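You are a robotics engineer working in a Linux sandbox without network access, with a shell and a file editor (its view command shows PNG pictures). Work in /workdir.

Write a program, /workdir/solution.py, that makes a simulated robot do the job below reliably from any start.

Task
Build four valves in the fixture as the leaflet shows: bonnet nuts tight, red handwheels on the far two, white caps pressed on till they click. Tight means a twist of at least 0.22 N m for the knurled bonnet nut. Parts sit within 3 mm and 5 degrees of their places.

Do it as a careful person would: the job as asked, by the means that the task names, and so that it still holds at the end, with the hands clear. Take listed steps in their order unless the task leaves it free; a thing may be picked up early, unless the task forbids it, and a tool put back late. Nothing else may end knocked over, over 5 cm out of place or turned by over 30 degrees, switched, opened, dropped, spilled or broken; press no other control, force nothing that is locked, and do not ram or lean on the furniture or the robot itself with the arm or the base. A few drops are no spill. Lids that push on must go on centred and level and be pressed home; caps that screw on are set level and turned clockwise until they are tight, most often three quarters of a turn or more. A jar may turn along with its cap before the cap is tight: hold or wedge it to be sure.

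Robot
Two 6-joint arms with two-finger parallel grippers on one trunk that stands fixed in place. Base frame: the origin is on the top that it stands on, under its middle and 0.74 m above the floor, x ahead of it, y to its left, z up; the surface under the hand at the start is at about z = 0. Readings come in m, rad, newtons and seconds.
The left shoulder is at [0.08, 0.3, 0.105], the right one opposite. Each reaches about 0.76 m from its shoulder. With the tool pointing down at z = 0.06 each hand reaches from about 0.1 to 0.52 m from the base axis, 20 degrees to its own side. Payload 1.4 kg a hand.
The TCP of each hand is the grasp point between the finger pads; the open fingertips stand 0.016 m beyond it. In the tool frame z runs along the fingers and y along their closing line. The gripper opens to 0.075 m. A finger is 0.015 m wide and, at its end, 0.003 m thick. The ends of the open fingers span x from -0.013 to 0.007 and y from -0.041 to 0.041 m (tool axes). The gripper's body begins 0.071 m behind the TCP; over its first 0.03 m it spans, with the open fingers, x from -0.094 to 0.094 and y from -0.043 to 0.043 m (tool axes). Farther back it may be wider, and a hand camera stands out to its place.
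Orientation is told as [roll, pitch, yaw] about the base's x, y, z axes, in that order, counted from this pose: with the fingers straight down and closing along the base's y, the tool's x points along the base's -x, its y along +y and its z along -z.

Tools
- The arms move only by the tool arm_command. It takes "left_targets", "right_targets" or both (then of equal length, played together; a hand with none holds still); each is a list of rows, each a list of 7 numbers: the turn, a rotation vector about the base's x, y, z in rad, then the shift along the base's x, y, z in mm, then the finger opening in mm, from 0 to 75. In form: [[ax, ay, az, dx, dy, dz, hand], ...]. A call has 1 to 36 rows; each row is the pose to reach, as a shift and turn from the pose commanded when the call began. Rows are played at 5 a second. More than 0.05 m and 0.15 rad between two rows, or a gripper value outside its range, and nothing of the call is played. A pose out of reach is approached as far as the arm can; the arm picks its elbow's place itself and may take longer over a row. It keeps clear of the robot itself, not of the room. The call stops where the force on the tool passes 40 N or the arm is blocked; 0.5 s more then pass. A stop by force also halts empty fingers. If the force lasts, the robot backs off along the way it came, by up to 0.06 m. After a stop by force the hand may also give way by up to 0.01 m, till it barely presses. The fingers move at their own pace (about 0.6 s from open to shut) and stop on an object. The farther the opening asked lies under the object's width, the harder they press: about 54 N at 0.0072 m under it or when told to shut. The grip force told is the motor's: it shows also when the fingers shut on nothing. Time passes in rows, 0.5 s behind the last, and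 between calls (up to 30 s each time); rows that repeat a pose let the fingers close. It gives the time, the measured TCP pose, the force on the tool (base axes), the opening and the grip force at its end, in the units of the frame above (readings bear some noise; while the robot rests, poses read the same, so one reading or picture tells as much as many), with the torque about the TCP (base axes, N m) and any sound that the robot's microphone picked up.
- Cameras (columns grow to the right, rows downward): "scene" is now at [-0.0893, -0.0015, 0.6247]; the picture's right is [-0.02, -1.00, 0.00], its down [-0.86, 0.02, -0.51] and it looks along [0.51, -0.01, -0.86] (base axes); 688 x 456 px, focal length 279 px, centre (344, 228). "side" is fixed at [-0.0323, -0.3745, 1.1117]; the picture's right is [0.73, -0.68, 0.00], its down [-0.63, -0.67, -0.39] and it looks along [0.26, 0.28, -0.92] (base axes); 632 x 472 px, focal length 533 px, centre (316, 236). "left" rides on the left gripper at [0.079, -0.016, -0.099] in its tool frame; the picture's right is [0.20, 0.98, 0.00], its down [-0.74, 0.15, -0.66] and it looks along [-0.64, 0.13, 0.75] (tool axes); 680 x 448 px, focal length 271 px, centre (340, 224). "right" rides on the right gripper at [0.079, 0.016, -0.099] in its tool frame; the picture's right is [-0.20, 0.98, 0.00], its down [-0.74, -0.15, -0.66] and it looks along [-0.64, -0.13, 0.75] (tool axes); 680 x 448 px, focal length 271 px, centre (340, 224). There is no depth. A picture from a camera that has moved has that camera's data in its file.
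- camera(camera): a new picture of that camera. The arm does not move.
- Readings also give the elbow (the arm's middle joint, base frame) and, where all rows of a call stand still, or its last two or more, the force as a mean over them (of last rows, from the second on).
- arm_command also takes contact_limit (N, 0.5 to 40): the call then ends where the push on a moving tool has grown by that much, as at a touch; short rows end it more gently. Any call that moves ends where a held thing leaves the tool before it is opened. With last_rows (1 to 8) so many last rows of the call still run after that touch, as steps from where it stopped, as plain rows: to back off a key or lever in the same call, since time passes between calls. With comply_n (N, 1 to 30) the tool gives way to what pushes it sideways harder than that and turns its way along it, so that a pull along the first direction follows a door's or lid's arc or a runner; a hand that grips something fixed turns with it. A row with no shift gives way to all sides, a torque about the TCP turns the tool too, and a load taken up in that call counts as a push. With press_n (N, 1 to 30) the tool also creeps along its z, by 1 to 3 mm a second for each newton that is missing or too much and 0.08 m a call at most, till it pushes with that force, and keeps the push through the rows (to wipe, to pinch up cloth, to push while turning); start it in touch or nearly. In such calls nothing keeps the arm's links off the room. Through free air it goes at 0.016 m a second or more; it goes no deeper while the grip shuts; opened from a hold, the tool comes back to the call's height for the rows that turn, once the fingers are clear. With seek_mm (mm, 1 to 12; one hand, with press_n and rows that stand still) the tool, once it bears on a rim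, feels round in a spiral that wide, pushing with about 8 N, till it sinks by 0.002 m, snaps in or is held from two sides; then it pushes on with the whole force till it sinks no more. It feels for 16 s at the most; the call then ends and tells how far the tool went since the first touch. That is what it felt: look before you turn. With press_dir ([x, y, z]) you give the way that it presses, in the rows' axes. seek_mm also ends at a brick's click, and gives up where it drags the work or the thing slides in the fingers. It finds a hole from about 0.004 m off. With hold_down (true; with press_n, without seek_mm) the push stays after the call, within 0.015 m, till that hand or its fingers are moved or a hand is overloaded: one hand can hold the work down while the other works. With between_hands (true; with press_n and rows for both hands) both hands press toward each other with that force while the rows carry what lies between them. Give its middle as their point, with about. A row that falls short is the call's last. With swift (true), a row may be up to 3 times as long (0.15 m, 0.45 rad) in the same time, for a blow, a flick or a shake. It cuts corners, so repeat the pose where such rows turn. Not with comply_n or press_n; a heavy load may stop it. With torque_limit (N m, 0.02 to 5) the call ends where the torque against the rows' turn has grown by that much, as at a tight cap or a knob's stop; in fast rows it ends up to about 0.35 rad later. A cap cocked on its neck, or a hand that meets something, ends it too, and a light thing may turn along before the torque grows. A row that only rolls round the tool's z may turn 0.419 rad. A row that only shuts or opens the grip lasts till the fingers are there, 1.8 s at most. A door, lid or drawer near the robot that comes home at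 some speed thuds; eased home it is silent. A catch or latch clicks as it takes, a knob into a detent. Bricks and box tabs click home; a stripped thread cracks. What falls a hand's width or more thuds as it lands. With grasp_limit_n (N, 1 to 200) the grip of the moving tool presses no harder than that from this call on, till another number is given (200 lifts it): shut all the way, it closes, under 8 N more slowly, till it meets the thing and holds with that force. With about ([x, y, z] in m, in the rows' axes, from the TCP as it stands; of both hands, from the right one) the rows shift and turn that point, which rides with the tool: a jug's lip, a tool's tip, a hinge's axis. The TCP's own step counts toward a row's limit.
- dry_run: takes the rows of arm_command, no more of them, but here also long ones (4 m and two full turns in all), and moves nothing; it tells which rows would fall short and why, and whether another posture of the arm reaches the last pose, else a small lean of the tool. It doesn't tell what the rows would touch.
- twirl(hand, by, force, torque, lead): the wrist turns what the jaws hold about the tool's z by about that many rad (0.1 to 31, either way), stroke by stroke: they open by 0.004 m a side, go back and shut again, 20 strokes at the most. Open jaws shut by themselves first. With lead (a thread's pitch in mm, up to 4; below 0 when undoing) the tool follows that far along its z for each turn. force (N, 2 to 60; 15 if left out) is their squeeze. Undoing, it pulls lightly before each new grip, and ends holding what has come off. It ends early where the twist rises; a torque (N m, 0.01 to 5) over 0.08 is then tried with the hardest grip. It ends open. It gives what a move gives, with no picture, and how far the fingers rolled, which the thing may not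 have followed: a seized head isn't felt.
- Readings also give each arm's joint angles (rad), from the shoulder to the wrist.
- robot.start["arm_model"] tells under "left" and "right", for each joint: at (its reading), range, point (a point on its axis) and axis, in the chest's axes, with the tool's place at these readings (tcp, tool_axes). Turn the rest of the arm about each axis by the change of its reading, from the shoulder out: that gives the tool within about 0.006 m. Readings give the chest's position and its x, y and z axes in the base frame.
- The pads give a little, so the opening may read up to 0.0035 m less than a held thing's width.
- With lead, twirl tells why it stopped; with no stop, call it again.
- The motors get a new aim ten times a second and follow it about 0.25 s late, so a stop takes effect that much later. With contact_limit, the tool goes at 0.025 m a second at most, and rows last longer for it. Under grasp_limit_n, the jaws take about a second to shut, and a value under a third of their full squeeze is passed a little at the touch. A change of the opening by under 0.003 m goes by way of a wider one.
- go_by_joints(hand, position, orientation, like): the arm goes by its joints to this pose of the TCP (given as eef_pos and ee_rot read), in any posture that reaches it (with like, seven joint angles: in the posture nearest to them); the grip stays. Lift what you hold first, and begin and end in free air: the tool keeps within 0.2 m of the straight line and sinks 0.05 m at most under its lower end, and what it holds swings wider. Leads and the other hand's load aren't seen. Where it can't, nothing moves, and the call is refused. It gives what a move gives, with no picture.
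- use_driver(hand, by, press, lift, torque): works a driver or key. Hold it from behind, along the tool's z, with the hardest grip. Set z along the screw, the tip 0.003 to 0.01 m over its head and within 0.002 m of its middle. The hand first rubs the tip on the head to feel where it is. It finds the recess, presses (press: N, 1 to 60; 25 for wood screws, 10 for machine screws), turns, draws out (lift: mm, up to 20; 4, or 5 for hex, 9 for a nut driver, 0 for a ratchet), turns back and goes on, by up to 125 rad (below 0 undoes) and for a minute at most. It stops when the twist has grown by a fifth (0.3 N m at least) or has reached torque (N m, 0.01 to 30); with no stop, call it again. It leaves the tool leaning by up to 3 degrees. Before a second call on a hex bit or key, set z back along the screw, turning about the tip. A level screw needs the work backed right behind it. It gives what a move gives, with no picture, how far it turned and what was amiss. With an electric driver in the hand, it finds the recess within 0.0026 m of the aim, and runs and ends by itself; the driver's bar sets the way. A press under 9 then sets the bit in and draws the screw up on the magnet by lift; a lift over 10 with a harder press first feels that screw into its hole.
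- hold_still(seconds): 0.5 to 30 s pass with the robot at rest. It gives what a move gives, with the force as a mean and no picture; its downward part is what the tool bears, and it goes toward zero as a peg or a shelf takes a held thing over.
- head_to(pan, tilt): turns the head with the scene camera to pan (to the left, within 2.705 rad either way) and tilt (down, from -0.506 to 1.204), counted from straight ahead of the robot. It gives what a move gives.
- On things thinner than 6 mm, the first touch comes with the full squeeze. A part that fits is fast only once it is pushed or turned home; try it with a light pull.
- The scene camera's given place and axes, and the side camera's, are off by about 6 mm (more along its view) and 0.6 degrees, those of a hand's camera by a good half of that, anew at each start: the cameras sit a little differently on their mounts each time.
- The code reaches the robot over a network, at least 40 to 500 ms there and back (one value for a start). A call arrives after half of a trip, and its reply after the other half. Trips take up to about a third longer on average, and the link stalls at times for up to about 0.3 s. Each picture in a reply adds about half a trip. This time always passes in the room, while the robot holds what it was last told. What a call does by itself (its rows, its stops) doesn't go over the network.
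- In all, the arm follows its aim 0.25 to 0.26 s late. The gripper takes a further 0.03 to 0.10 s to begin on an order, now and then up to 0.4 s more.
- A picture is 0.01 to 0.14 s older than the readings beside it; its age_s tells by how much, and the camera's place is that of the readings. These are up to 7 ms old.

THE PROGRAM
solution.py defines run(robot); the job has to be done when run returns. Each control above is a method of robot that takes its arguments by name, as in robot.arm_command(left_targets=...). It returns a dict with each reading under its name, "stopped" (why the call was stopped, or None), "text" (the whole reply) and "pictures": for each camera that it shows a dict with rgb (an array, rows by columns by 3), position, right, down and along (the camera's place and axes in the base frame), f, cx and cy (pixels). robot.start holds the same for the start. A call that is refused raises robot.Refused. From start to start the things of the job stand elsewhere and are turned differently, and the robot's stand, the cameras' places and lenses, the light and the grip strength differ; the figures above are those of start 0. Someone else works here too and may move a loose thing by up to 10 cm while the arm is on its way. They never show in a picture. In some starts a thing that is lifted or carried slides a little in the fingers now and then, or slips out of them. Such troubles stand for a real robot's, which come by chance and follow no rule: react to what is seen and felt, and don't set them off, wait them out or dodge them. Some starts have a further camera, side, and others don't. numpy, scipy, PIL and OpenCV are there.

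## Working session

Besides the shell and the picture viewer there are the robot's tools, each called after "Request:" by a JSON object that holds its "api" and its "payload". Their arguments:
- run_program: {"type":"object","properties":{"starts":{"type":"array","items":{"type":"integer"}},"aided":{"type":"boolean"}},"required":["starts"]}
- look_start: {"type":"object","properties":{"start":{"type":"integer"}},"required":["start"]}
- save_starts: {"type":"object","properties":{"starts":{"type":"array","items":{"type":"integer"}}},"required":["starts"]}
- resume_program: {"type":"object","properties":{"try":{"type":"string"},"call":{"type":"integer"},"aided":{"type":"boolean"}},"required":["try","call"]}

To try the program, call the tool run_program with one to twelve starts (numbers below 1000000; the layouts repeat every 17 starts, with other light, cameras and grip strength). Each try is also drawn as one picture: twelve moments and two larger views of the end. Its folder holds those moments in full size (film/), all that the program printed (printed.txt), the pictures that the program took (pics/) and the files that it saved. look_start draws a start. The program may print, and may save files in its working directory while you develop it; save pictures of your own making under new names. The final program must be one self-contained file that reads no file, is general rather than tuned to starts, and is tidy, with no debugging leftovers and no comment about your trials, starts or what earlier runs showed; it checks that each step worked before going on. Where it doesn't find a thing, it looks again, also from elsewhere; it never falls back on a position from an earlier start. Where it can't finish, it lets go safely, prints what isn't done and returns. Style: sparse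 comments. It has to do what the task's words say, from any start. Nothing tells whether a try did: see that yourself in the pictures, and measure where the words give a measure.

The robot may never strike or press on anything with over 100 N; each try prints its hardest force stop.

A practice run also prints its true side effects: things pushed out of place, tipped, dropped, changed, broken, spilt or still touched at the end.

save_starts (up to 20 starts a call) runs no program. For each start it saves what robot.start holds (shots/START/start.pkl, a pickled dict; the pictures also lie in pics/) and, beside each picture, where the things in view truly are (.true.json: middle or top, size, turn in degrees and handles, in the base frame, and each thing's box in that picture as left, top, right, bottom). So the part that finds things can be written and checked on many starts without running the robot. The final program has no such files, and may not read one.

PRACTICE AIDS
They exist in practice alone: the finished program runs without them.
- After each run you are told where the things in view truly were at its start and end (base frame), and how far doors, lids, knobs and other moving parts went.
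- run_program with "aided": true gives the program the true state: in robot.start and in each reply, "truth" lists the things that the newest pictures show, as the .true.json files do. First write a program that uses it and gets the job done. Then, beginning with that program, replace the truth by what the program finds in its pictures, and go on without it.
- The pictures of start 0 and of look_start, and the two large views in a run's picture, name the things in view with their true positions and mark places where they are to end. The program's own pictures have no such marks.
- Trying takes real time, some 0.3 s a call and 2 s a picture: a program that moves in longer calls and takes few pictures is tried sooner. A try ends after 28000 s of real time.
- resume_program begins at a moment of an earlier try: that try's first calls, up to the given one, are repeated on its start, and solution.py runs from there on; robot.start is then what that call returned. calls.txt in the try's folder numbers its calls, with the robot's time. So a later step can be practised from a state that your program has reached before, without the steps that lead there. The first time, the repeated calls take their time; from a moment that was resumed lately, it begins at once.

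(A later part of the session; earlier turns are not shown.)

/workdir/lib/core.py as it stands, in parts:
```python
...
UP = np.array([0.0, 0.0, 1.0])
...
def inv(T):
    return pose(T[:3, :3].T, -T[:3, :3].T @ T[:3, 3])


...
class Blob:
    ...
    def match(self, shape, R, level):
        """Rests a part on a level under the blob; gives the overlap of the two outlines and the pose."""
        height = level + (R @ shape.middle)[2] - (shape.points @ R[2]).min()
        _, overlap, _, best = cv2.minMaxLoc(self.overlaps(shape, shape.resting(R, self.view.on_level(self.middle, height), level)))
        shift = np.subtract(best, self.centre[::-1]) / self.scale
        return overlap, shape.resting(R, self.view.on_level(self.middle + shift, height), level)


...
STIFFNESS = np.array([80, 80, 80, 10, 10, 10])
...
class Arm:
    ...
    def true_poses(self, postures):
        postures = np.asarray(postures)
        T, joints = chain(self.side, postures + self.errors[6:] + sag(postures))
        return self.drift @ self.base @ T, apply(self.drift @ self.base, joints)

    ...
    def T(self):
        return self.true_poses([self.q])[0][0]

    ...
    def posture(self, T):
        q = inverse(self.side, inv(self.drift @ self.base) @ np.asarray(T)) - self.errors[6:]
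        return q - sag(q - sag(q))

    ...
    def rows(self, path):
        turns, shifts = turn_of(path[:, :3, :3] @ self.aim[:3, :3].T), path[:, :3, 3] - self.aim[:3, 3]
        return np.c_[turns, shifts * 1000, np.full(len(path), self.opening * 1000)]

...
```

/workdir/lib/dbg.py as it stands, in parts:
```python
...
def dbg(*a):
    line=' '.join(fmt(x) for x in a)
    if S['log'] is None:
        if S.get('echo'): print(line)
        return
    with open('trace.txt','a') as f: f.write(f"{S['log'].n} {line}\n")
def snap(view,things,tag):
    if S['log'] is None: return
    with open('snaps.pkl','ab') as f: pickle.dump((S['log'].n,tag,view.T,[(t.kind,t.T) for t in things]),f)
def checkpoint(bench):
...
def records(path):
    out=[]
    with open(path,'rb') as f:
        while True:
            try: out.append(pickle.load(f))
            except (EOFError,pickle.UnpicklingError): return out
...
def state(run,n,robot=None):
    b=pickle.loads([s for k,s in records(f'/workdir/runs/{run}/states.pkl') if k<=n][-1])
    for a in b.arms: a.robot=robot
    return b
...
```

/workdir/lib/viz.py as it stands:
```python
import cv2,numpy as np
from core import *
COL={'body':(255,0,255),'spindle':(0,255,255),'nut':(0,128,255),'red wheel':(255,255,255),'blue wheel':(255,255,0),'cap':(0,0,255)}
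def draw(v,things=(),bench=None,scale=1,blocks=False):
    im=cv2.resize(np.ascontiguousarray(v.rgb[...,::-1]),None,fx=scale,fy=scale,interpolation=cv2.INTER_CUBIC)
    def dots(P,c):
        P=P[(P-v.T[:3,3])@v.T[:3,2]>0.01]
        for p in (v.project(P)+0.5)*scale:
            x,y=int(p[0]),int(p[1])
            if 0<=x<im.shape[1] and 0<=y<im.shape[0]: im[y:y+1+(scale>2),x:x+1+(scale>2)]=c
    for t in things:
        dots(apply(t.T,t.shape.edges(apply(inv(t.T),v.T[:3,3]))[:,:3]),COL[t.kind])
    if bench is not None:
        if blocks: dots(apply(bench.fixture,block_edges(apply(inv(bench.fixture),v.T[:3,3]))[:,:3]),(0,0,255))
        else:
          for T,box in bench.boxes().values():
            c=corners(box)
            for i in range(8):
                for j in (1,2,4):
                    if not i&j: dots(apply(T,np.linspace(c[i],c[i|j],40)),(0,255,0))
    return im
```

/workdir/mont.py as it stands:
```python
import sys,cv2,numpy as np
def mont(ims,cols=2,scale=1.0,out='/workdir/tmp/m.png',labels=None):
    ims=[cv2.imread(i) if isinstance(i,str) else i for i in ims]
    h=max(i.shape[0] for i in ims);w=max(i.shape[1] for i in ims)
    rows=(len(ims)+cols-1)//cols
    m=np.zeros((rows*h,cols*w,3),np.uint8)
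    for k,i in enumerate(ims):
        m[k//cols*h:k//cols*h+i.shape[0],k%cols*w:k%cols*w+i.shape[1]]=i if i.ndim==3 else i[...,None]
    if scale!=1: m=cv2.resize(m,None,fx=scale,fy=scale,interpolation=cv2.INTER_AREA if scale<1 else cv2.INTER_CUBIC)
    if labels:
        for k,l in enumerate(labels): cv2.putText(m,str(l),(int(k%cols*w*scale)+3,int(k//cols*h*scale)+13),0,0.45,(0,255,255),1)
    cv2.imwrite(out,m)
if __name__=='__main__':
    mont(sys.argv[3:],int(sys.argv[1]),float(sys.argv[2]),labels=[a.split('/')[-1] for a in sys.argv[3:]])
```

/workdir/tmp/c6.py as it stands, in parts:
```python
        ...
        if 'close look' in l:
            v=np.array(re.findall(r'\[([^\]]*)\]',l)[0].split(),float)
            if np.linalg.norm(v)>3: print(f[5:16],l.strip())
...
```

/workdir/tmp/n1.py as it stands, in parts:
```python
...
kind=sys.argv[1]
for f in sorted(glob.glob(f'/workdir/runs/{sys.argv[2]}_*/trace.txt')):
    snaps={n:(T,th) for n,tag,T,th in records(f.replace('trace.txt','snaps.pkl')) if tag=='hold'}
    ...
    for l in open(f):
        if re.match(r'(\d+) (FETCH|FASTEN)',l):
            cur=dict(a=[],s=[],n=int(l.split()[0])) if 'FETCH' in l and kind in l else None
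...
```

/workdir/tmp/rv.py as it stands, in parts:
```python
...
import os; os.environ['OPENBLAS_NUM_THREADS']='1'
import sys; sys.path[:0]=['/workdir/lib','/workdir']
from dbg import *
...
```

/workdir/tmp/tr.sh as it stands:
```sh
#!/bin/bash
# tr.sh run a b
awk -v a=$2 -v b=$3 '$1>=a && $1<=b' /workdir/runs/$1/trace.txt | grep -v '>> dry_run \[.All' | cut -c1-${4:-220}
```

```bash
cd /workdir/tmp && ./tr.sh 017_start13 485 700 170 | grep -v " sink " | head -90;  ./tr.sh 017_start13 505 525 170
```

```text
485 sight [-1.27 -0.20 0.17]
485 mounted nut 3 [-0.11 -0.11 0.28] 0.00 0.68 71
485 FETCH right nut [524.8 -389.7 8.7]
490 hover nut True nut [524.8 -389.7 8.7] [11.9 -1.2 1.6] 1.03 tilt 0.11
491 plan 1 [361.5 -3.8 63.0] lean 0.29 0.29 tilt 0.11 0.00
494 close look [-7.0 1.1 -1.2] 0.03 0.66
498 grip 35.40 [-0.77 -0.65 -1.72] [-0.19 0.87 -0.56 -0.51 -0.01 -0.09]
499 held [-0.20 -0.07 0.08] 0.08 0.00 0.66
503 sight [1.16 -0.02 0.08]
503 hold 0.62 0.71  [0.11 -0.02 0.06] [0.00 0.00 -0.00]
503 mounted spindle 1 [-0.95 -1.08 -0.03] 0.00 0.59 51
509 aligned 0 [0.00 0.00 0.00] [-0.0 -0.2 11.5]
511 sunk [0.3 0.3 8.5] [-0.1 0.7 8.6]
515 aligned 1 [-0.25 -0.50 0.00] [-0.3 -0.4 13.7]
517 sunk [1.1 -0.3 8.3] [1.2 -0.7 8.5]
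520 aligned 2 [-0.50 -0.50 0.00] [-1.3 -0.7 14.5]
522 sunk [0.1 0.8 8.2] [0.1 0.5 8.3]
525 aligned 3 [-0.50 -0.75 0.00] [-1.2 -0.9 10.8]
527 sunk [-0.2 1.2 8.7] [0.2 0.7 8.3]
529 aligned 4 [-0.50 -0.75 0.00] [-1.3 -1.4 13.3]
531 sunk [0.3 0.3 8.4] [-0.3 1.0 8.4]
532 aligned 5 [-0.50 -0.75 0.00] [-1.4 -1.4 14.9]
535 sunk [1.2 -0.5 8.6] [0.4 0.2 8.1]
536 aligned 6 [-0.75 -0.75 0.00] [-1.5 -1.6 14.8]
539 sunk [-0.4 0.4 8.2] [-0.2 0.1 8.4]
541 aligned 7 [-0.75 -1.00 0.00] [-1.5 -1.9 14.2]
543 sunk [0.5 -0.3 8.6] [0.1 -0.6 9.1]
548 aligned 8 [-1.25 -0.75 0.00] [-2.1 -1.0 11.8]
550 sunk [-0.3 0.5 8.4] [-0.6 0.4 8.3]
555 aligned 9 [-1.25 -1.00 0.00] [-2.1 -1.8 11.9]
557 sunk [-0.8 0.4 8.3] [-0.6 0.0 8.4]
562 aligned 10 [-1.25 -1.25 0.00] [-2.2 -2.1 12.4]
564 sunk [-0.1 -0.5 8.4] [-1.6 -1.6 9.5]
569 aligned 11 [1.50 1.25 0.00] [-1.0 -0.8 12.7]
571 sunk [-0.3 -0.3 8.1] [-0.3 -0.3 8.2]
575 aligned 12 [1.50 1.25 0.00] [0.3 -0.2 12.9]
577 sunk [0.3 0.5 8.2] [-0.1 0.5 8.4]
579 aligned 13 [1.50 1.25 0.00] [0.8 0.2 13.9]
581 sunk [1.3 1.3 8.3] [0.3 1.3 8.6]
582 aligned 14 [1.75 1.00 0.00] [0.9 0.2 14.2]
584 sunk [2.0 0.4 8.3] [1.5 0.5 9.3]
589 aligned 15 [0.00 -2.00 0.00] [-0.0 -2.3 12.6]
591 sunk [0.5 -1.4 8.3] [0.7 -1.8 8.4]
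596 aligned 16 [-2.00 0.00 0.00] [-3.0 -1.4 12.1]
598 sunk [-1.0 0.9 8.2] [-1.4 0.6 8.8]
603 aligned 17 [1.50 2.00 0.00] [-0.2 1.3 12.6]
605 sunk [1.2 1.7 8.1] [0.3 1.8 8.5]
607 aligned 18 [1.75 1.75 0.00] [0.6 1.3 13.5]
609 sunk [2.0 1.6 8.3] [1.5 1.6 8.6]
614 aligned 19 [-0.50 -2.00 0.00] [-1.1 -2.3 13.6]
616 sunk [0.6 -0.9 8.5] [0.6 -1.3 8.9]
621 aligned 20 [-2.25 -0.50 0.00] [-2.4 -1.3 12.1]
623 sunk [-1.3 0.6 8.4] [-1.4 0.4 8.3]
628 aligned 21 [-0.75 -2.00 0.00] [-1.3 -2.9 12.1]
630 sunk [1.0 -0.9 8.1] [0.6 -0.9 8.3]
635 aligned 22 [-0.75 -2.25 0.00] [-1.6 -3.0 12.3]
637 sunk [0.2 -0.5 8.2] [0.5 -2.0 9.0]
642 aligned 23 [-2.50 -0.50 0.00] [-3.1 -1.0 13.0]
644 sunk [-1.1 1.2 8.2] [-1.5 0.6 8.5]
647 aligned 24 [-2.50 -0.75 0.00] [-4.0 -1.8 11.2]
649 sunk [-2.1 -0.2 8.9] [-2.4 -0.5 9.4]
654 aligned 25 [-0.75 -2.25 0.00] [-1.1 -3.2 13.3]
656 sunk [0.5 -0.7 7.9] [0.2 -1.1 8.4]
659 aligned 26 [-1.00 -2.50 0.00] [-1.9 -3.8 12.7]
661 sunk [1.4 -1.5 8.1] [0.7 -2.0 8.6]
663 aligned 27 [-1.00 -2.50 0.00] [-2.5 -4.2 12.1]
665 sunk [1.0 -1.3 8.3] [-0.0 -2.2 8.9]
670 aligned 28 [2.75 0.50 0.00] [-0.3 -2.3 12.7]
672 sunk [1.0 -1.7 8.1] [0.8 -1.6 8.3]
677 aligned 29 [2.75 0.50 0.00] [0.1 -0.1 12.7]
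679 sunk [0.2 0.3 8.1] [0.9 -0.7 8.4]
680 TROUBLE the nut does not go into its seat
683    >> dry_run ['every row is in reach']
686 hold 0.68 0.69  [0.02 -0.01 -0.05] [0.00 -0.00 -0.00]
692 FETCH right nut [118.8 -1.0 9.0]
693    >> dry_run ['every row is in reach']
695 hover nut True nut [118.8 -1.0 9.0] [0.9 -3.2 -0.6] 1.17 tilt 0.04
696    >> dry_run ['every row is in reach']
697 plan 1 [361.5 -3.8 63.0] lean 0.20 0.19 tilt 0.04 0.00
699 close look [-1.03 0.16 0.68] 0.07 0.67
509 aligned 0 [0.00 0.00 0.00] [-0.0 -0.2 11.5]
510 sink 16.65 [-0.10 0.78 -2.94] [4.6 4.4 2.1]
511 sink 16.54 [0.31 -0.43 -0.11] [5.2 5.3 4.0]
511 sunk [0.3 0.3 8.5] [-0.1 0.7 8.6]
515 aligned 1 [-0.25 -0.50 0.00] [-0.3 -0.4 13.7]
516 sink 16.48 [1.5 -0.3 -5.2] [4.6 4.2 3.7]
517 sink 16.27 [-0.22 0.29 -0.21] [4.6 4.7 5.4]
517 sunk [1.1 -0.3 8.3] [1.2 -0.7 8.5]
520 aligned 2 [-0.50 -0.50 0.00] [-1.3 -0.7 14.5]
521 sink 16.28 [1.3 1.1 -6.2] [1.40 1.20 2.20]
522 sink 16.13 [-0.12 0.18 -0.15] [2.1 1.9 4.6]
522 sunk [0.1 0.8 8.2] [0.1 0.5 8.3]
525 aligned 3 [-0.50 -0.75 0.00] [-1.2 -0.9 10.8]
```

```bash
cd /workdir/tmp && cat > n2.py <<'E'
import sys,re,glob; sys.path[:0]=['/workdir/lib','/workdir']
from dbg import *
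from core import *
def vec(s): return [np.array([float(x) for x in m.split()]) for m in re.findall(r'\[([^\]]*)\]',s)]
kind=sys.argv[1]; rows=[]
for f in sorted(glob.glob(f'/workdir/runs/{sys.argv[2]}_*/trace.txt')):
    snaps={n:(T,th) for n,tag,T,th in records(f.replace('trace.txt','snaps.pkl')) if tag=='hold'}
    b=state(f.split('/')[3],9999)
    cur=None;out=[]
    for l in open(f):
        if re.match(r'(\d+) (FETCH|FASTEN)',l):
            cur=dict(a=[],s=[],n=int(l.split()[0]),side=l.split()[2]) if 'FETCH' in l and kind in l else None
            if cur: out.append(cur)
        if not cur: continue
        w=l.split()
        if w[1]=='plan': cur['nest']=w[2]
        if w[1]=='hold' and 'T' not in cur: cur['T']=snaps[int(w[0])][0]
        if w[1]=='aligned': cur['a'].append(vec(l)[1])
        if w[1]=='sunk': cur['s'].append(vec(l))
    for c in out:
        if not c['s']: continue
        arm=b.arms[c['side']=='right']; T=c['T']@inv(arm.mount); T[2,3]=0.09; arm.q=arm.posture(T)
        P=arm.true_poses(arm.q+np.eye(7,6)*1e-5)[0]; pl=P[:,:3,:3]@np.array([0,0,0.01])+P[:,:3,3]; J=(pl[:6]-pl[6]).T/1e-5
        F=np.linalg.solve(J@np.diag(1/STIFFNESS)@J.T,-UP*0.008)
        s=np.array(c['s']); a=np.array(c['a']); bad=s[:,0,2]>5
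        rows.append((F[0]/-F[2],f"{f.split('/')[3][4:]} {c['n']} nest {c['nest']} hops {len(s)} lean {-T[2,0]:.2f} F {F.round(2)} "+(f"block {np.median(s[bad,0,2]):.1f} drag {(s[bad,0]-a[bad]).mean(0)[:2].round(1)}" if bad.any() else f'          move {(s[:,0]-a).mean(0)[:2].round(1)}')))
for r in sorted(rows): print('%.2f'%r[0],r[1])
E
python3 n2.py nut 017
```

```text
-0.02 start15 515 nest 0 hops 1 lean 0.03 F [-0.08 -0.02 -3.59]           move [0.4 0.2]
0.04 start18 686 nest 0 hops 4 lean 0.08 F [ 0.16 -0.08 -4.61] block 9.6 drag [-0.1  0.1]
0.06 start18 367 nest 3 hops 13 lean 0.19 F [ 0.21  0.47 -3.6 ] block 10.4 drag [0.5 0.6]
0.07 start18 492 nest 1 hops 23 lean 0.17 F [ 0.2   0.27 -2.95] block 6.6 drag [0.6 1. ]
0.08 start5 463 nest 3 hops 6 lean 0.19 F [ 0.3   0.46 -3.75] block 10.0 drag [0.1 0.4]
0.08 start12 403 nest 3 hops 11 lean 0.19 F [ 0.3   0.42 -3.72] block 9.8 drag [0.5 0.5]
0.08 start14 244 nest 3 hops 1 lean 0.19 F [ 0.26  0.37 -3.12]           move [ 1. -0.]
0.08 start5 563 nest 1 hops 7 lean 0.17 F [ 0.24  0.24 -2.9 ] block 9.2 drag [0.5 0.9]
0.09 start13 420 nest 3 hops 1 lean 0.19 F [ 0.31  0.43 -3.58]           move [-0.  1.]
0.09 start17 544 nest 0 hops 11 lean 0.18 F [ 0.26  0.27 -3.01] block 10.3 drag [0.4 0.6]
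0.09 start3 412 nest 1 hops 1 lean 0.17 F [ 0.26  0.24 -2.89]           move [ 0.7 -0.3]
0.09 start17 305 nest 2 hops 7 lean 0.18 F [ 0.33 -0.39 -3.67] block 8.4 drag [ 0.5 -0.7]
0.09 start6 503 nest 1 hops 3 lean 0.18 F [ 0.26  0.25 -2.91] block 8.2 drag [-0.4  0. ]
0.09 start3 347 nest 3 hops 1 lean 0.19 F [ 0.34  0.43 -3.73]           move [0.6 1. ]
0.09 start6 382 nest 3 hops 12 lean 0.19 F [ 0.34  0.45 -3.76] block 9.5 drag [0.5 0.6]
0.09 start15 379 nest 2 hops 4 lean 0.17 F [ 0.47  0.45 -5.05] block 9.3 drag [0.9 1.2]
0.09 start12 584 nest 1 hops 4 lean 0.19 F [ 0.27  0.27 -2.88] block 8.6 drag [0.4 0.1]
0.10 start5 278 nest 2 hops 23 lean 0.17 F [ 0.51 -0.4  -4.97] block 10.1 drag [ 0.3 -0.7]
0.11 start8 331 nest 3 hops 1 lean 0.19 F [ 0.53 -0.49 -4.9 ]           move [0.9 0. ]
0.11 start17 398 nest 3 hops 4 lean 0.20 F [ 0.59  0.58 -5.48] block 9.1 drag [0.9 0.7]
0.11 start18 276 nest 2 hops 6 lean 0.19 F [ 0.73 -0.6  -6.69] block 9.5 drag [ 0.9 -0.8]
0.11 start13 259 nest 2 hops 4 lean 0.19 F [ 0.57 -0.5  -5.21] block 8.4 drag [-0.1 -0.3]
0.11 start3 282 nest 2 hops 1 lean 0.19 F [ 0.55 -0.48 -4.99]           move [ 1.8 -1.5]
0.11 start6 266 nest 2 hops 10 lean 0.19 F [ 0.56 -0.48 -5.05] block 8.9 drag [ 1.2 -0.7]
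0.11 start13 335 nest 0 hops 4 lean 0.18 F [ 0.42 -0.29 -3.72] block 8.3 drag [ 0.9 -0.5]
0.11 start14 393 nest 2 hops 1 lean 0.19 F [ 0.69 -0.53 -6.14]           move [ 0.5 -0.8]
0.11 start17 480 nest 1 hops 1 lean 0.19 F [ 0.45  0.33 -3.98]           move [ 0.4 -0.1]
0.11 start12 333 nest 2 hops 1 lean 0.19 F [ 0.6  -0.52 -5.27]           move [ 0.8 -0.1]
0.12 start13 692 nest 1 hops 3 lean 0.21 F [ 0.34  0.29 -2.77] block 9.0 drag [0.9 0.1]
0.12 start8 677 nest 1 hops 2 lean 0.19 F [ 0.43 -0.3  -3.54] block 9.5 drag [ 0.9 -0.2]
0.13 start4 344 nest 3 hops 2 lean 0.18 F [ 0.79 -0.35 -6.33] block 9.8 drag [ 2.5 -1.1]
0.13 start10 430 nest 2 hops 1 lean 0.19 F [ 0.84  0.38 -6.31]           move [0.8 0.2]
0.13 start10 588 nest 0 hops 1 lean 0.18 F [ 0.57  0.16 -4.26]           move [0.3 0.8]
0.14 start8 266 nest 2 hops 1 lean 0.19 F [ 0.89 -0.36 -6.42]           move [ 0.7 -0.7]
0.14 start15 455 nest 1 hops 1 lean 0.19 F [ 0.63  0.17 -4.53]           move [0.4 0.6]
0.14 start15 283 nest 3 hops 1 lean 0.20 F [ 0.93  0.41 -6.69]           move [1.2 0.5]
0.14 start8 577 nest 0 hops 2 lean 0.19 F [ 0.62 -0.22 -4.31] block 9.1 drag [ 2.5 -0.7]
0.14 start10 363 nest 3 hops 3 lean 0.19 F [ 0.99 -0.03 -6.9 ] block 9.4 drag [ 0.8 -0.1]
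0.14 start4 271 nest 2 hops 3 lean 0.19 F [ 1.    0.04 -6.95] block 9.2 drag [1.1 0.4]
0.15 start4 555 nest 0 hops 1 lean 0.19 F [ 0.67  0.02 -4.63]           move [ 2.1 -0.1]
0.15 start10 508 nest 1 hops 1 lean 0.19 F [ 0.69 -0.01 -4.57]           move [-0.2 -0.3]
0.16 start14 316 nest 1 hops 4 lean 0.28 F [ 0.4   0.42 -2.52] block 10.4 drag [1.  0.9]
0.16 start13 485 nest 1 hops 30 lean 0.26 F [ 0.46  0.41 -2.8 ] block 8.3 drag [1.5 1.4]
0.22 start8 391 nest 0 hops 30 lean 0.28 F [ 0.98 -0.37 -4.41] block 8.9 drag [ 2.5 -0.5]
0.23 start5 672 nest 0 hops 1 lean 0.40 F [ 0.49  0.55 -2.16]           move [-0.4  0.8]
0.24 start3 476 nest 0 hops 13 lean 0.40 F [ 0.51  0.55 -2.19] block 8.7 drag [0.3 0.5]
0.24 start6 578 nest 0 hops 4 lean 0.40 F [ 0.52  0.57 -2.21] block 10.2 drag [1.5 0.2]
0.24 start12 665 nest 0 hops 1 lean 0.41 F [ 0.52  0.57 -2.18]           move [0.8 0.4]
0.28 start14 452 nest 0 hops 8 lean 0.36 F [ 1.25 -0.67 -4.46] block 8.2 drag [ 3.6 -0.9]
0.32 start4 416 nest 1 hops 9 lean 0.38 F [ 1.48 -0.59 -4.58] block 7.7 drag [ 3.3 -0.8]
```

```bash
cd /workdir/tmp && for k in body spindle wheel cap; do echo $k; python3 n2.py $k 017 | awk '{printf "%s:%s ", $1, $7}'; echo; done; grep -H -E "TROUBLE|SLID|SEARCH|PUSH" ../runs/017_*/trace.txt | cut -c9-170 | grep -v "start5/.*SEARCH"
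```

```text
body
-0.07:1 -0.01:1 0.03:1 0.04:1 0.04:1 0.05:1 0.05:1 0.05:1 0.06:1 0.06:1 0.07:1 0.07:1 0.07:1 0.08:1 0.08:1 0.09:1 0.09:1 0.09:1 0.10:1 0.10:1 0.10:1 0.10:1 0.10:1 0.10:1 0.10:1 0.11:1 0.11:1 0.11:1 0.11:1 0.12:1 0.12:1 0.12:1 0.12:1 0.13:1 0.13:1 0.13:1 0.13:1 0.14:1 0.14:1 0.14:1 0.14:1 0.14:1 0.14:1 0.15:1 0.16:1 0.18:1 0.18:1 0.21:1 
spindle
0.07:2 0.07:1 0.08:1 0.08:1 0.08:1 0.08:2 0.09:2 0.09:1 0.09:1 0.10:1 0.10:1 0.10:1 0.10:1 0.10:1 0.10:2 0.10:1 0.11:1 0.11:1 0.11:1 0.11:2 0.11:1 0.11:2 0.11:1 0.11:1 0.11:1 0.11:1 0.11:1 0.11:1 0.12:1 0.12:1 0.12:1 0.12:1 0.12:1 0.12:1 0.13:1 0.13:1 0.13:1 0.13:1 0.13:1 0.13:2 0.13:1 0.14:1 0.14:1 0.14:1 0.14:1 0.16:1 0.21:1 0.24:1 
wheel
0.04:1 0.06:1 0.06:2 0.06:3 0.07:1 0.07:1 0.07:1 0.08:1 0.08:2 0.08:1 0.08:1 0.08:1 0.09:1 0.10:1 0.10:21 0.10:1 0.10:1 0.11:1 0.11:1 0.12:1 0.12:1 0.12:1 0.12:1 0.12:11 0.12:1 0.13:1 0.13:1 0.13:1 0.13:1 0.13:1 0.13:1 0.13:1 0.14:1 0.14:1 0.14:1 0.14:1 0.14:3 0.14:1 0.16:1 0.17:1 0.19:1 0.19:1 0.20:1 0.20:4 0.22:1 0.22:23 0.24:15 0.42:2 0.42:1 
cap
0.07:1 0.08:1 0.08:1 0.08:1 0.08:1 0.08:1 0.09:1 0.09:1 0.10:2 0.10:1 0.10:1 0.10:1 0.11:1 0.11:1 0.11:1 0.11:1 0.11:1 0.11:1 0.11:1 0.11:1 0.11:1 0.11:1 0.11:2 0.12:1 0.12:1 0.12:1 0.12:1 0.12:1 0.12:1 0.13:1 0.13:1 0.13:1 0.13:1 0.13:1 0.13:1 0.13:1 0.13:1 0.13:1 0.13:1 0.14:1 0.14:1 0.14:2 0.14:1 0.17:1 0.17:1 0.24:1 0.29:1 
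017_start10/trace.txt:104 TROUBLE the part is not where it was seen
017_start10/trace.txt:267 PUSH
017_start10/trace.txt:307 TROUBLE the fingers did not close on the spindle
017_start10/trace.txt:320 TROUBLE the fingers did not close on the spindle
017_start10/trace.txt:337 hold 0.40 0.76 SLID [-1.0 0.1 -4.4] [-0.00 -0.04 0.00]
017_start12/trace.txt:256 TROUBLE the spindle slipped out of the fingers
017_start13/trace.txt:680 TROUBLE the nut does not go into its seat
017_start14/trace.txt:648 TROUBLE the blue wheel is not between the fingers
017_start14/trace.txt:707 hold 0.51 0.85 SLID [-0.99 0.13 1.77] [0.00 0.00 -0.00]
017_start15/trace.txt:355 TROUBLE the nut slipped out of the fingers
017_start15/trace.txt:373 TROUBLE the nut slipped out of the fingers
017_start15/trace.txt:392 hold 0.27 0.68 SLID [3.6 0.3 2.7] [-0.00 0.08 0.00]
017_start17/trace.txt:555 hold 0.52 0.83 SLID [1.43 0.11 -2.31] [0.00 0.05 -0.00]
017_start17/trace.txt:988 TROUBLE no way to get at the cap
017_start3/trace.txt:768 hold 0.72 0.92 SLID [-0.78 0.11 1.54] [-0.00 0.00 0.00]
017_start4/trace.txt:191 hold 0.57 0.79 SLID [0.93 -0.52 -2.75] [0.00 -0.03 -0.01]
017_start5/trace.txt:271 TROUBLE the nut is not between the fingers
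017_start5/trace.txt:666 TROUBLE the part is not where it was seen
017_start5/trace.txt:904 TROUBLE no way to get at the cap
017_start5/trace.txt:948 TROUBLE no way to get at the cap
017_start5/trace.txt:948 PUSH
017_start5/trace.txt:1016 TROUBLE no way to get at the cap
017_start5/trace.txt:1016 PUSH
017_start5/trace.txt:1026 TROUBLE no way to get at the cap
017_start5/trace.txt:1066 TROUBLE no way to get at the cap
017_start5/trace.txt:1066 PUSH
017_start5/trace.txt:1076 TROUBLE no way to get at the cap
017_start6/trace.txt:589 hold 0.64 0.84 SLID [-0.04 0.09 -0.93] [0.00 -0.06 -0.00]
017_start6/trace.txt:687 TROUBLE the red wheel is not between the fingers
017_start8/trace.txt:566 TROUBLE the nut does not go into its seat
017_start8/trace.txt:936 TROUBLE the way is out of reach
017_start8/trace.txt:1011 hold 0.67 0.90 SLID [2.12 0.36 -2.74] [0.00 -0.00 -0.01]
```

```bash
cd /workdir/tmp && python3 n1.py wheel 017 | awk '$4>3'; ./tr.sh 017_start8 915 945 170 | grep -v " sink "; ./tr.sh 017_start5 262 282 170;  ./tr.sh 017_start6 678 698 170; ./tr.sh 017_start14 640 660 170; cd ..; cat snaps.py | head -40
```

```text
start12 758 hops 4 heldz 0.8 tan 1.37 block 22.3 final z -1.6 al 1.1 -0.8  sunk 2.4 -1.9  guide -1.4 -0.5  first 0.1 -0.0 -> 0.5 0.4
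start17 660 hops 11 heldz 0.2 tan 1.15 block 21.9 final z -2.0 al 2.5 1.1  sunk 2.9 0.8  guide -1.0 -0.6  first -0.4 -0.4 -> -0.5 -0.1
start17 739 hops 21 heldz 0.5 tan 1.16 block 21.2 final z -2.7 al 2.1 -0.7  sunk 3.4 -0.9  guide -1.1 -0.8  first -0.1 -0.5 -> 0.2 0.7
start6 748 hops 15 heldz 1.0 tan 2.06 block 22.3 final z -1.8 al 1.8 -1.3  sunk 4.8 -1.6  guide -1.7 0.8  first 0.6 -0.2 -> 2.1 0.2
start8 790 hops 23 heldz 1.6 tan 1.79 block 21.7 FAIL  guide -1.4 -0.1  first 0.3 -0.2 -> 0.7 0.3
915 sunk [-1.7 -3.3 21.6] [-2.1 -3.0 22.0]
918 aligned 20 [-3.00 -0.25 0.00] [-2.7 -0.6 27.5]
920 sunk [-2.7 0.0 21.5] [-2.7 0.0 21.8]
924 aligned 21 [0.8 3.3 0.0] [0.8 3.3 29.0]
926 sunk [1.3 3.6 21.4] [1.4 3.6 21.9]
930 aligned 22 [0.50 -2.75 0.00] [0.6 -3.1 29.4]
932 sunk [0.9 -3.6 22.0] [0.4 -3.5 22.3]
936 TROUBLE the way is out of reach
939    >> dry_run ['every row is in reach']
941 hold 0.72 0.86  [0.06 0.12 -0.17] [0.00 -0.00 -0.00]
263 sight [0.66 -0.61 0.26]
263 mounted spindle 1 [0.40 0.68 0.85] 0.00 0.70 93
263 FETCH left nut [147.9 -99.1 7.9]
264    >> dry_run ['every row is in reach']
267 hover nut True nut [147.9 -99.1 7.9] [0.07 0.55 1.51] 1.19 tilt 0.13
268    >> dry_run ['every row is in reach']
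269 plan 2 [280.8 113.0 63.0] lean 0.20 0.19 tilt 0.13 0.00
271 close look [0.14 0.63 -0.09] 0.27 0.00
271 TROUBLE the nut is not between the fingers
274    >> dry_run ['every row is in reach']
278 FETCH left nut [189.7 -26.5 9.1]
280 hover nut True nut [189.7 -26.5 9.1] [-0.29 -1.79 -0.06] 1.05 tilt 0.02
281 plan 2 [280.8 113.0 63.0] lean 0.20 0.19 tilt 0.02 0.00
678 sight [-1.34 1.11 0.72]
678 mounted red wheel 1 [-1.10 -0.12 -0.07] 0.00 0.88 79
678 FETCH left red wheel [381.3 -114.4 8.2]
682 hover red wheel True red wheel [381.3 -114.4 8.2] [-0.45 -1.06 -0.45] 1.27 tilt 0.18
683 plan 0 [366.8 108.9 83.2] lean 0.38 0.38 tilt 0.18 0.00
687 close look [0.10 0.04 0.01] 0.72 0.00
687 TROUBLE the red wheel is not between the fingers
694 FETCH left red wheel [294.3 -134.2 8.2]
696 hover red wheel True red wheel [294.3 -134.2 8.2] [-0.15 0.27 0.14] 1.27 tilt 0.17
697 plan 0 [366.8 108.9 83.2] lean 0.29 0.29 tilt 0.17 0.00
642 sight [0.20 0.88 0.17]
642 mounted blue wheel 2 [-0.95 0.47 -0.23] 0.00 0.90 79
642 FETCH right blue wheel [413.6 -392.6 6.6]
645 hover blue wheel True blue wheel [413.6 -392.6 6.6] [-0.35 0.18 0.34] 1.28 tilt 0.08
646 plan 3 [276.8 34.2 83.2] lean 0.20 0.19 tilt 0.08 0.00
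648 close look [0.00 0.00 0.00] -0.02 0.00
648 TROUBLE the blue wheel is not between the fingers
654 FETCH right blue wheel [340.1 -368.3 7.1]
656 hover blue wheel True blue wheel [340.1 -368.3 7.1] [0.13 -0.81 -0.01] 1.27 tilt 0.08
657 plan 3 [276.8 34.2 83.2] lean 0.20 0.19 tilt 0.08 0.00
659 close look [0.18 -0.39 -0.23] -0.13 0.88
# snaps.py run cols scale crop(all|x0,y0,x1,y1) n|a-b|tag ... -> tmp/m.png with model overlays
import sys; sys.path[:0]=['/workdir/lib','/workdir']
from dbg import *
from viz import *
from mont import mont
run,cols,scale,crop=sys.argv[1:5]; scale=float(scale)
L=load(run); R=records(f'/workdir/runs/{run}/snaps.pkl'); ims=[];lab=[]
tags=[a for a in sys.argv[5:] if not a[0].isdigit()]; idx=[]
for a in sys.argv[5:]:
    if a[0].isdigit(): x=a.split('-'); idx+=range(int(x[0]),int(x[-1])+1)
for n,tag,T,things in R:
    if (not idx or n in idx) and (not tags or tag in tags):
        v=View(list(L[n][2]['pictures'].values())[0]); v.T=T
        im=draw(v,[Thing(k,P) for k,P in things],scale=scale)
        if crop!='all':
            x0,y0,x1,y1=(int(int(c)*scale) for c in crop.split(',')); im=im[y0:y1,x0:x1]
        ims.append(im); lab.append(f'{n} {tag}')
mont(ims,int(cols),1,labels=lab)
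```

```bash
cd /workdir/tmp && ./tr.sh 017_start10 262 362 190 | grep -v " sink \|dry_run"; cd ..; python3 snaps.py 017_start10 3 1 all 295-335 && echo ok
```

```text
264 sunk [0.90 -0.90 -1.13] [0.90 -0.90 -0.63]
267 sight [0.13 -0.01 -0.12]
267 mounted spindle 1 [-0.09 -0.34 -0.87] 0.00 0.89 117
267 FETCH right spindle [32.2 -136.6 14.4]
267 PUSH
270 hover spindle True spindle [32.2 -136.6 14.4] [0.42 -0.09 0.41] 0.93 tilt 78.41
281 FETCH left spindle [90.0 -138.2 14.5]
285 hover spindle True spindle [90.0 -138.2 14.5] [-1.56 -1.18 0.41] 0.90 tilt 76.91
287 plan None [360.0 242.2 0.6] lean 0.29 -0.83 tilt 76.91 3.97
289 close look [0.72 -0.43 0.31] -0.92 0.66
291 grip 11.80 [-0.79 0.28 -0.77] [-1.50 0.54 -0.06 -0.79 0.03 0.25]
292 held [-2.86 -1.18 0.98] 0.04 1.36 0.64
296 hold 0.64 0.65  [-0.13 -0.03 0.00] [0.00 0.00 0.00]
300 FETCH left spindle [358.9 241.0 32.0]
302 hover spindle True spindle [358.9 241.0 32.0] [-0.72 2.76 0.88] 0.97 tilt 0.09
303 plan None [240.0 20.0 0.0] lean 0.20 0.20 tilt 0.09 0.00
305 close look [-0.78 -0.68 1.94] 2.78 0.75
307 grip 24.30 [0.23 0.35 -0.40] [-0.17 0.17 0.40 -0.76 0.01 0.18]
307 TROUBLE the fingers did not close on the spindle
313 FETCH left spindle [360.0 243.3 32.0]
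315 hover spindle True spindle [360.0 243.3 32.0] [-2.31 0.27 1.81] 0.99 tilt 0.15
316 plan None [240.0 20.0 0.0] lean 0.20 0.20 tilt 0.15 0.00
318 close look [-0.49 0.56 1.24] 3.01 0.77
320 grip 24.70 [-0.39 -0.38 -0.78] [-0.18 0.18 0.40 -0.76 -0.06 -0.08]
320 TROUBLE the fingers did not close on the spindle
326 FETCH left spindle [360.0 243.7 32.0]
328 hover spindle True spindle [360.0 243.7 32.0] [-2.07 -1.39 1.61] 0.96 tilt 0.27
329 plan None [240.0 20.0 0.0] lean 0.20 0.20 tilt 0.27 0.00
331 close look [-0.87 1.04 1.76] 3.29 0.82
333 grip 11.80 [1.25 -0.10 2.03] [-0.18 0.17 0.39 -0.76 -0.06 -0.08]
334 held [1.51 0.01 -0.44] -0.49 0.01 0.51
337 hold 0.40 0.76 SLID [-1.0 0.1 -4.4] [-0.00 -0.04 0.00]
342 FETCH right spindle [239.2 19.8 32.0]
345 hover spindle True spindle [239.2 19.8 32.0] [-0.7 3.8 -0.4] 1.07 tilt 0.26
346 plan 0 [368.3 -190.6 43.3] lean 0.20 0.19 tilt 0.26 0.00
348 close look [-0.63 0.13 0.12] -0.32 0.83
350 grip 11.80 [0.62 -0.08 -1.06] [1.02 0.38 0.11 -0.65 -0.02 -0.29]
351 held [0.25 0.31 0.21] 0.18 0.00 0.80
354 sight [-0.19 0.18 0.40]
354 hold 0.84 0.89  [-0.54 0.04 0.04] [-0.00 -0.01 0.00]
354 mounted body 0 [-0.06 -1.04 0.02] 0.00 0.71 180
355 aligned 0 [0.00 0.00 0.00] [-0.3 0.3 25.1]
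360 sunk [0.90 1.06 -0.75] [0.92 0.67 -0.50]
ok
```

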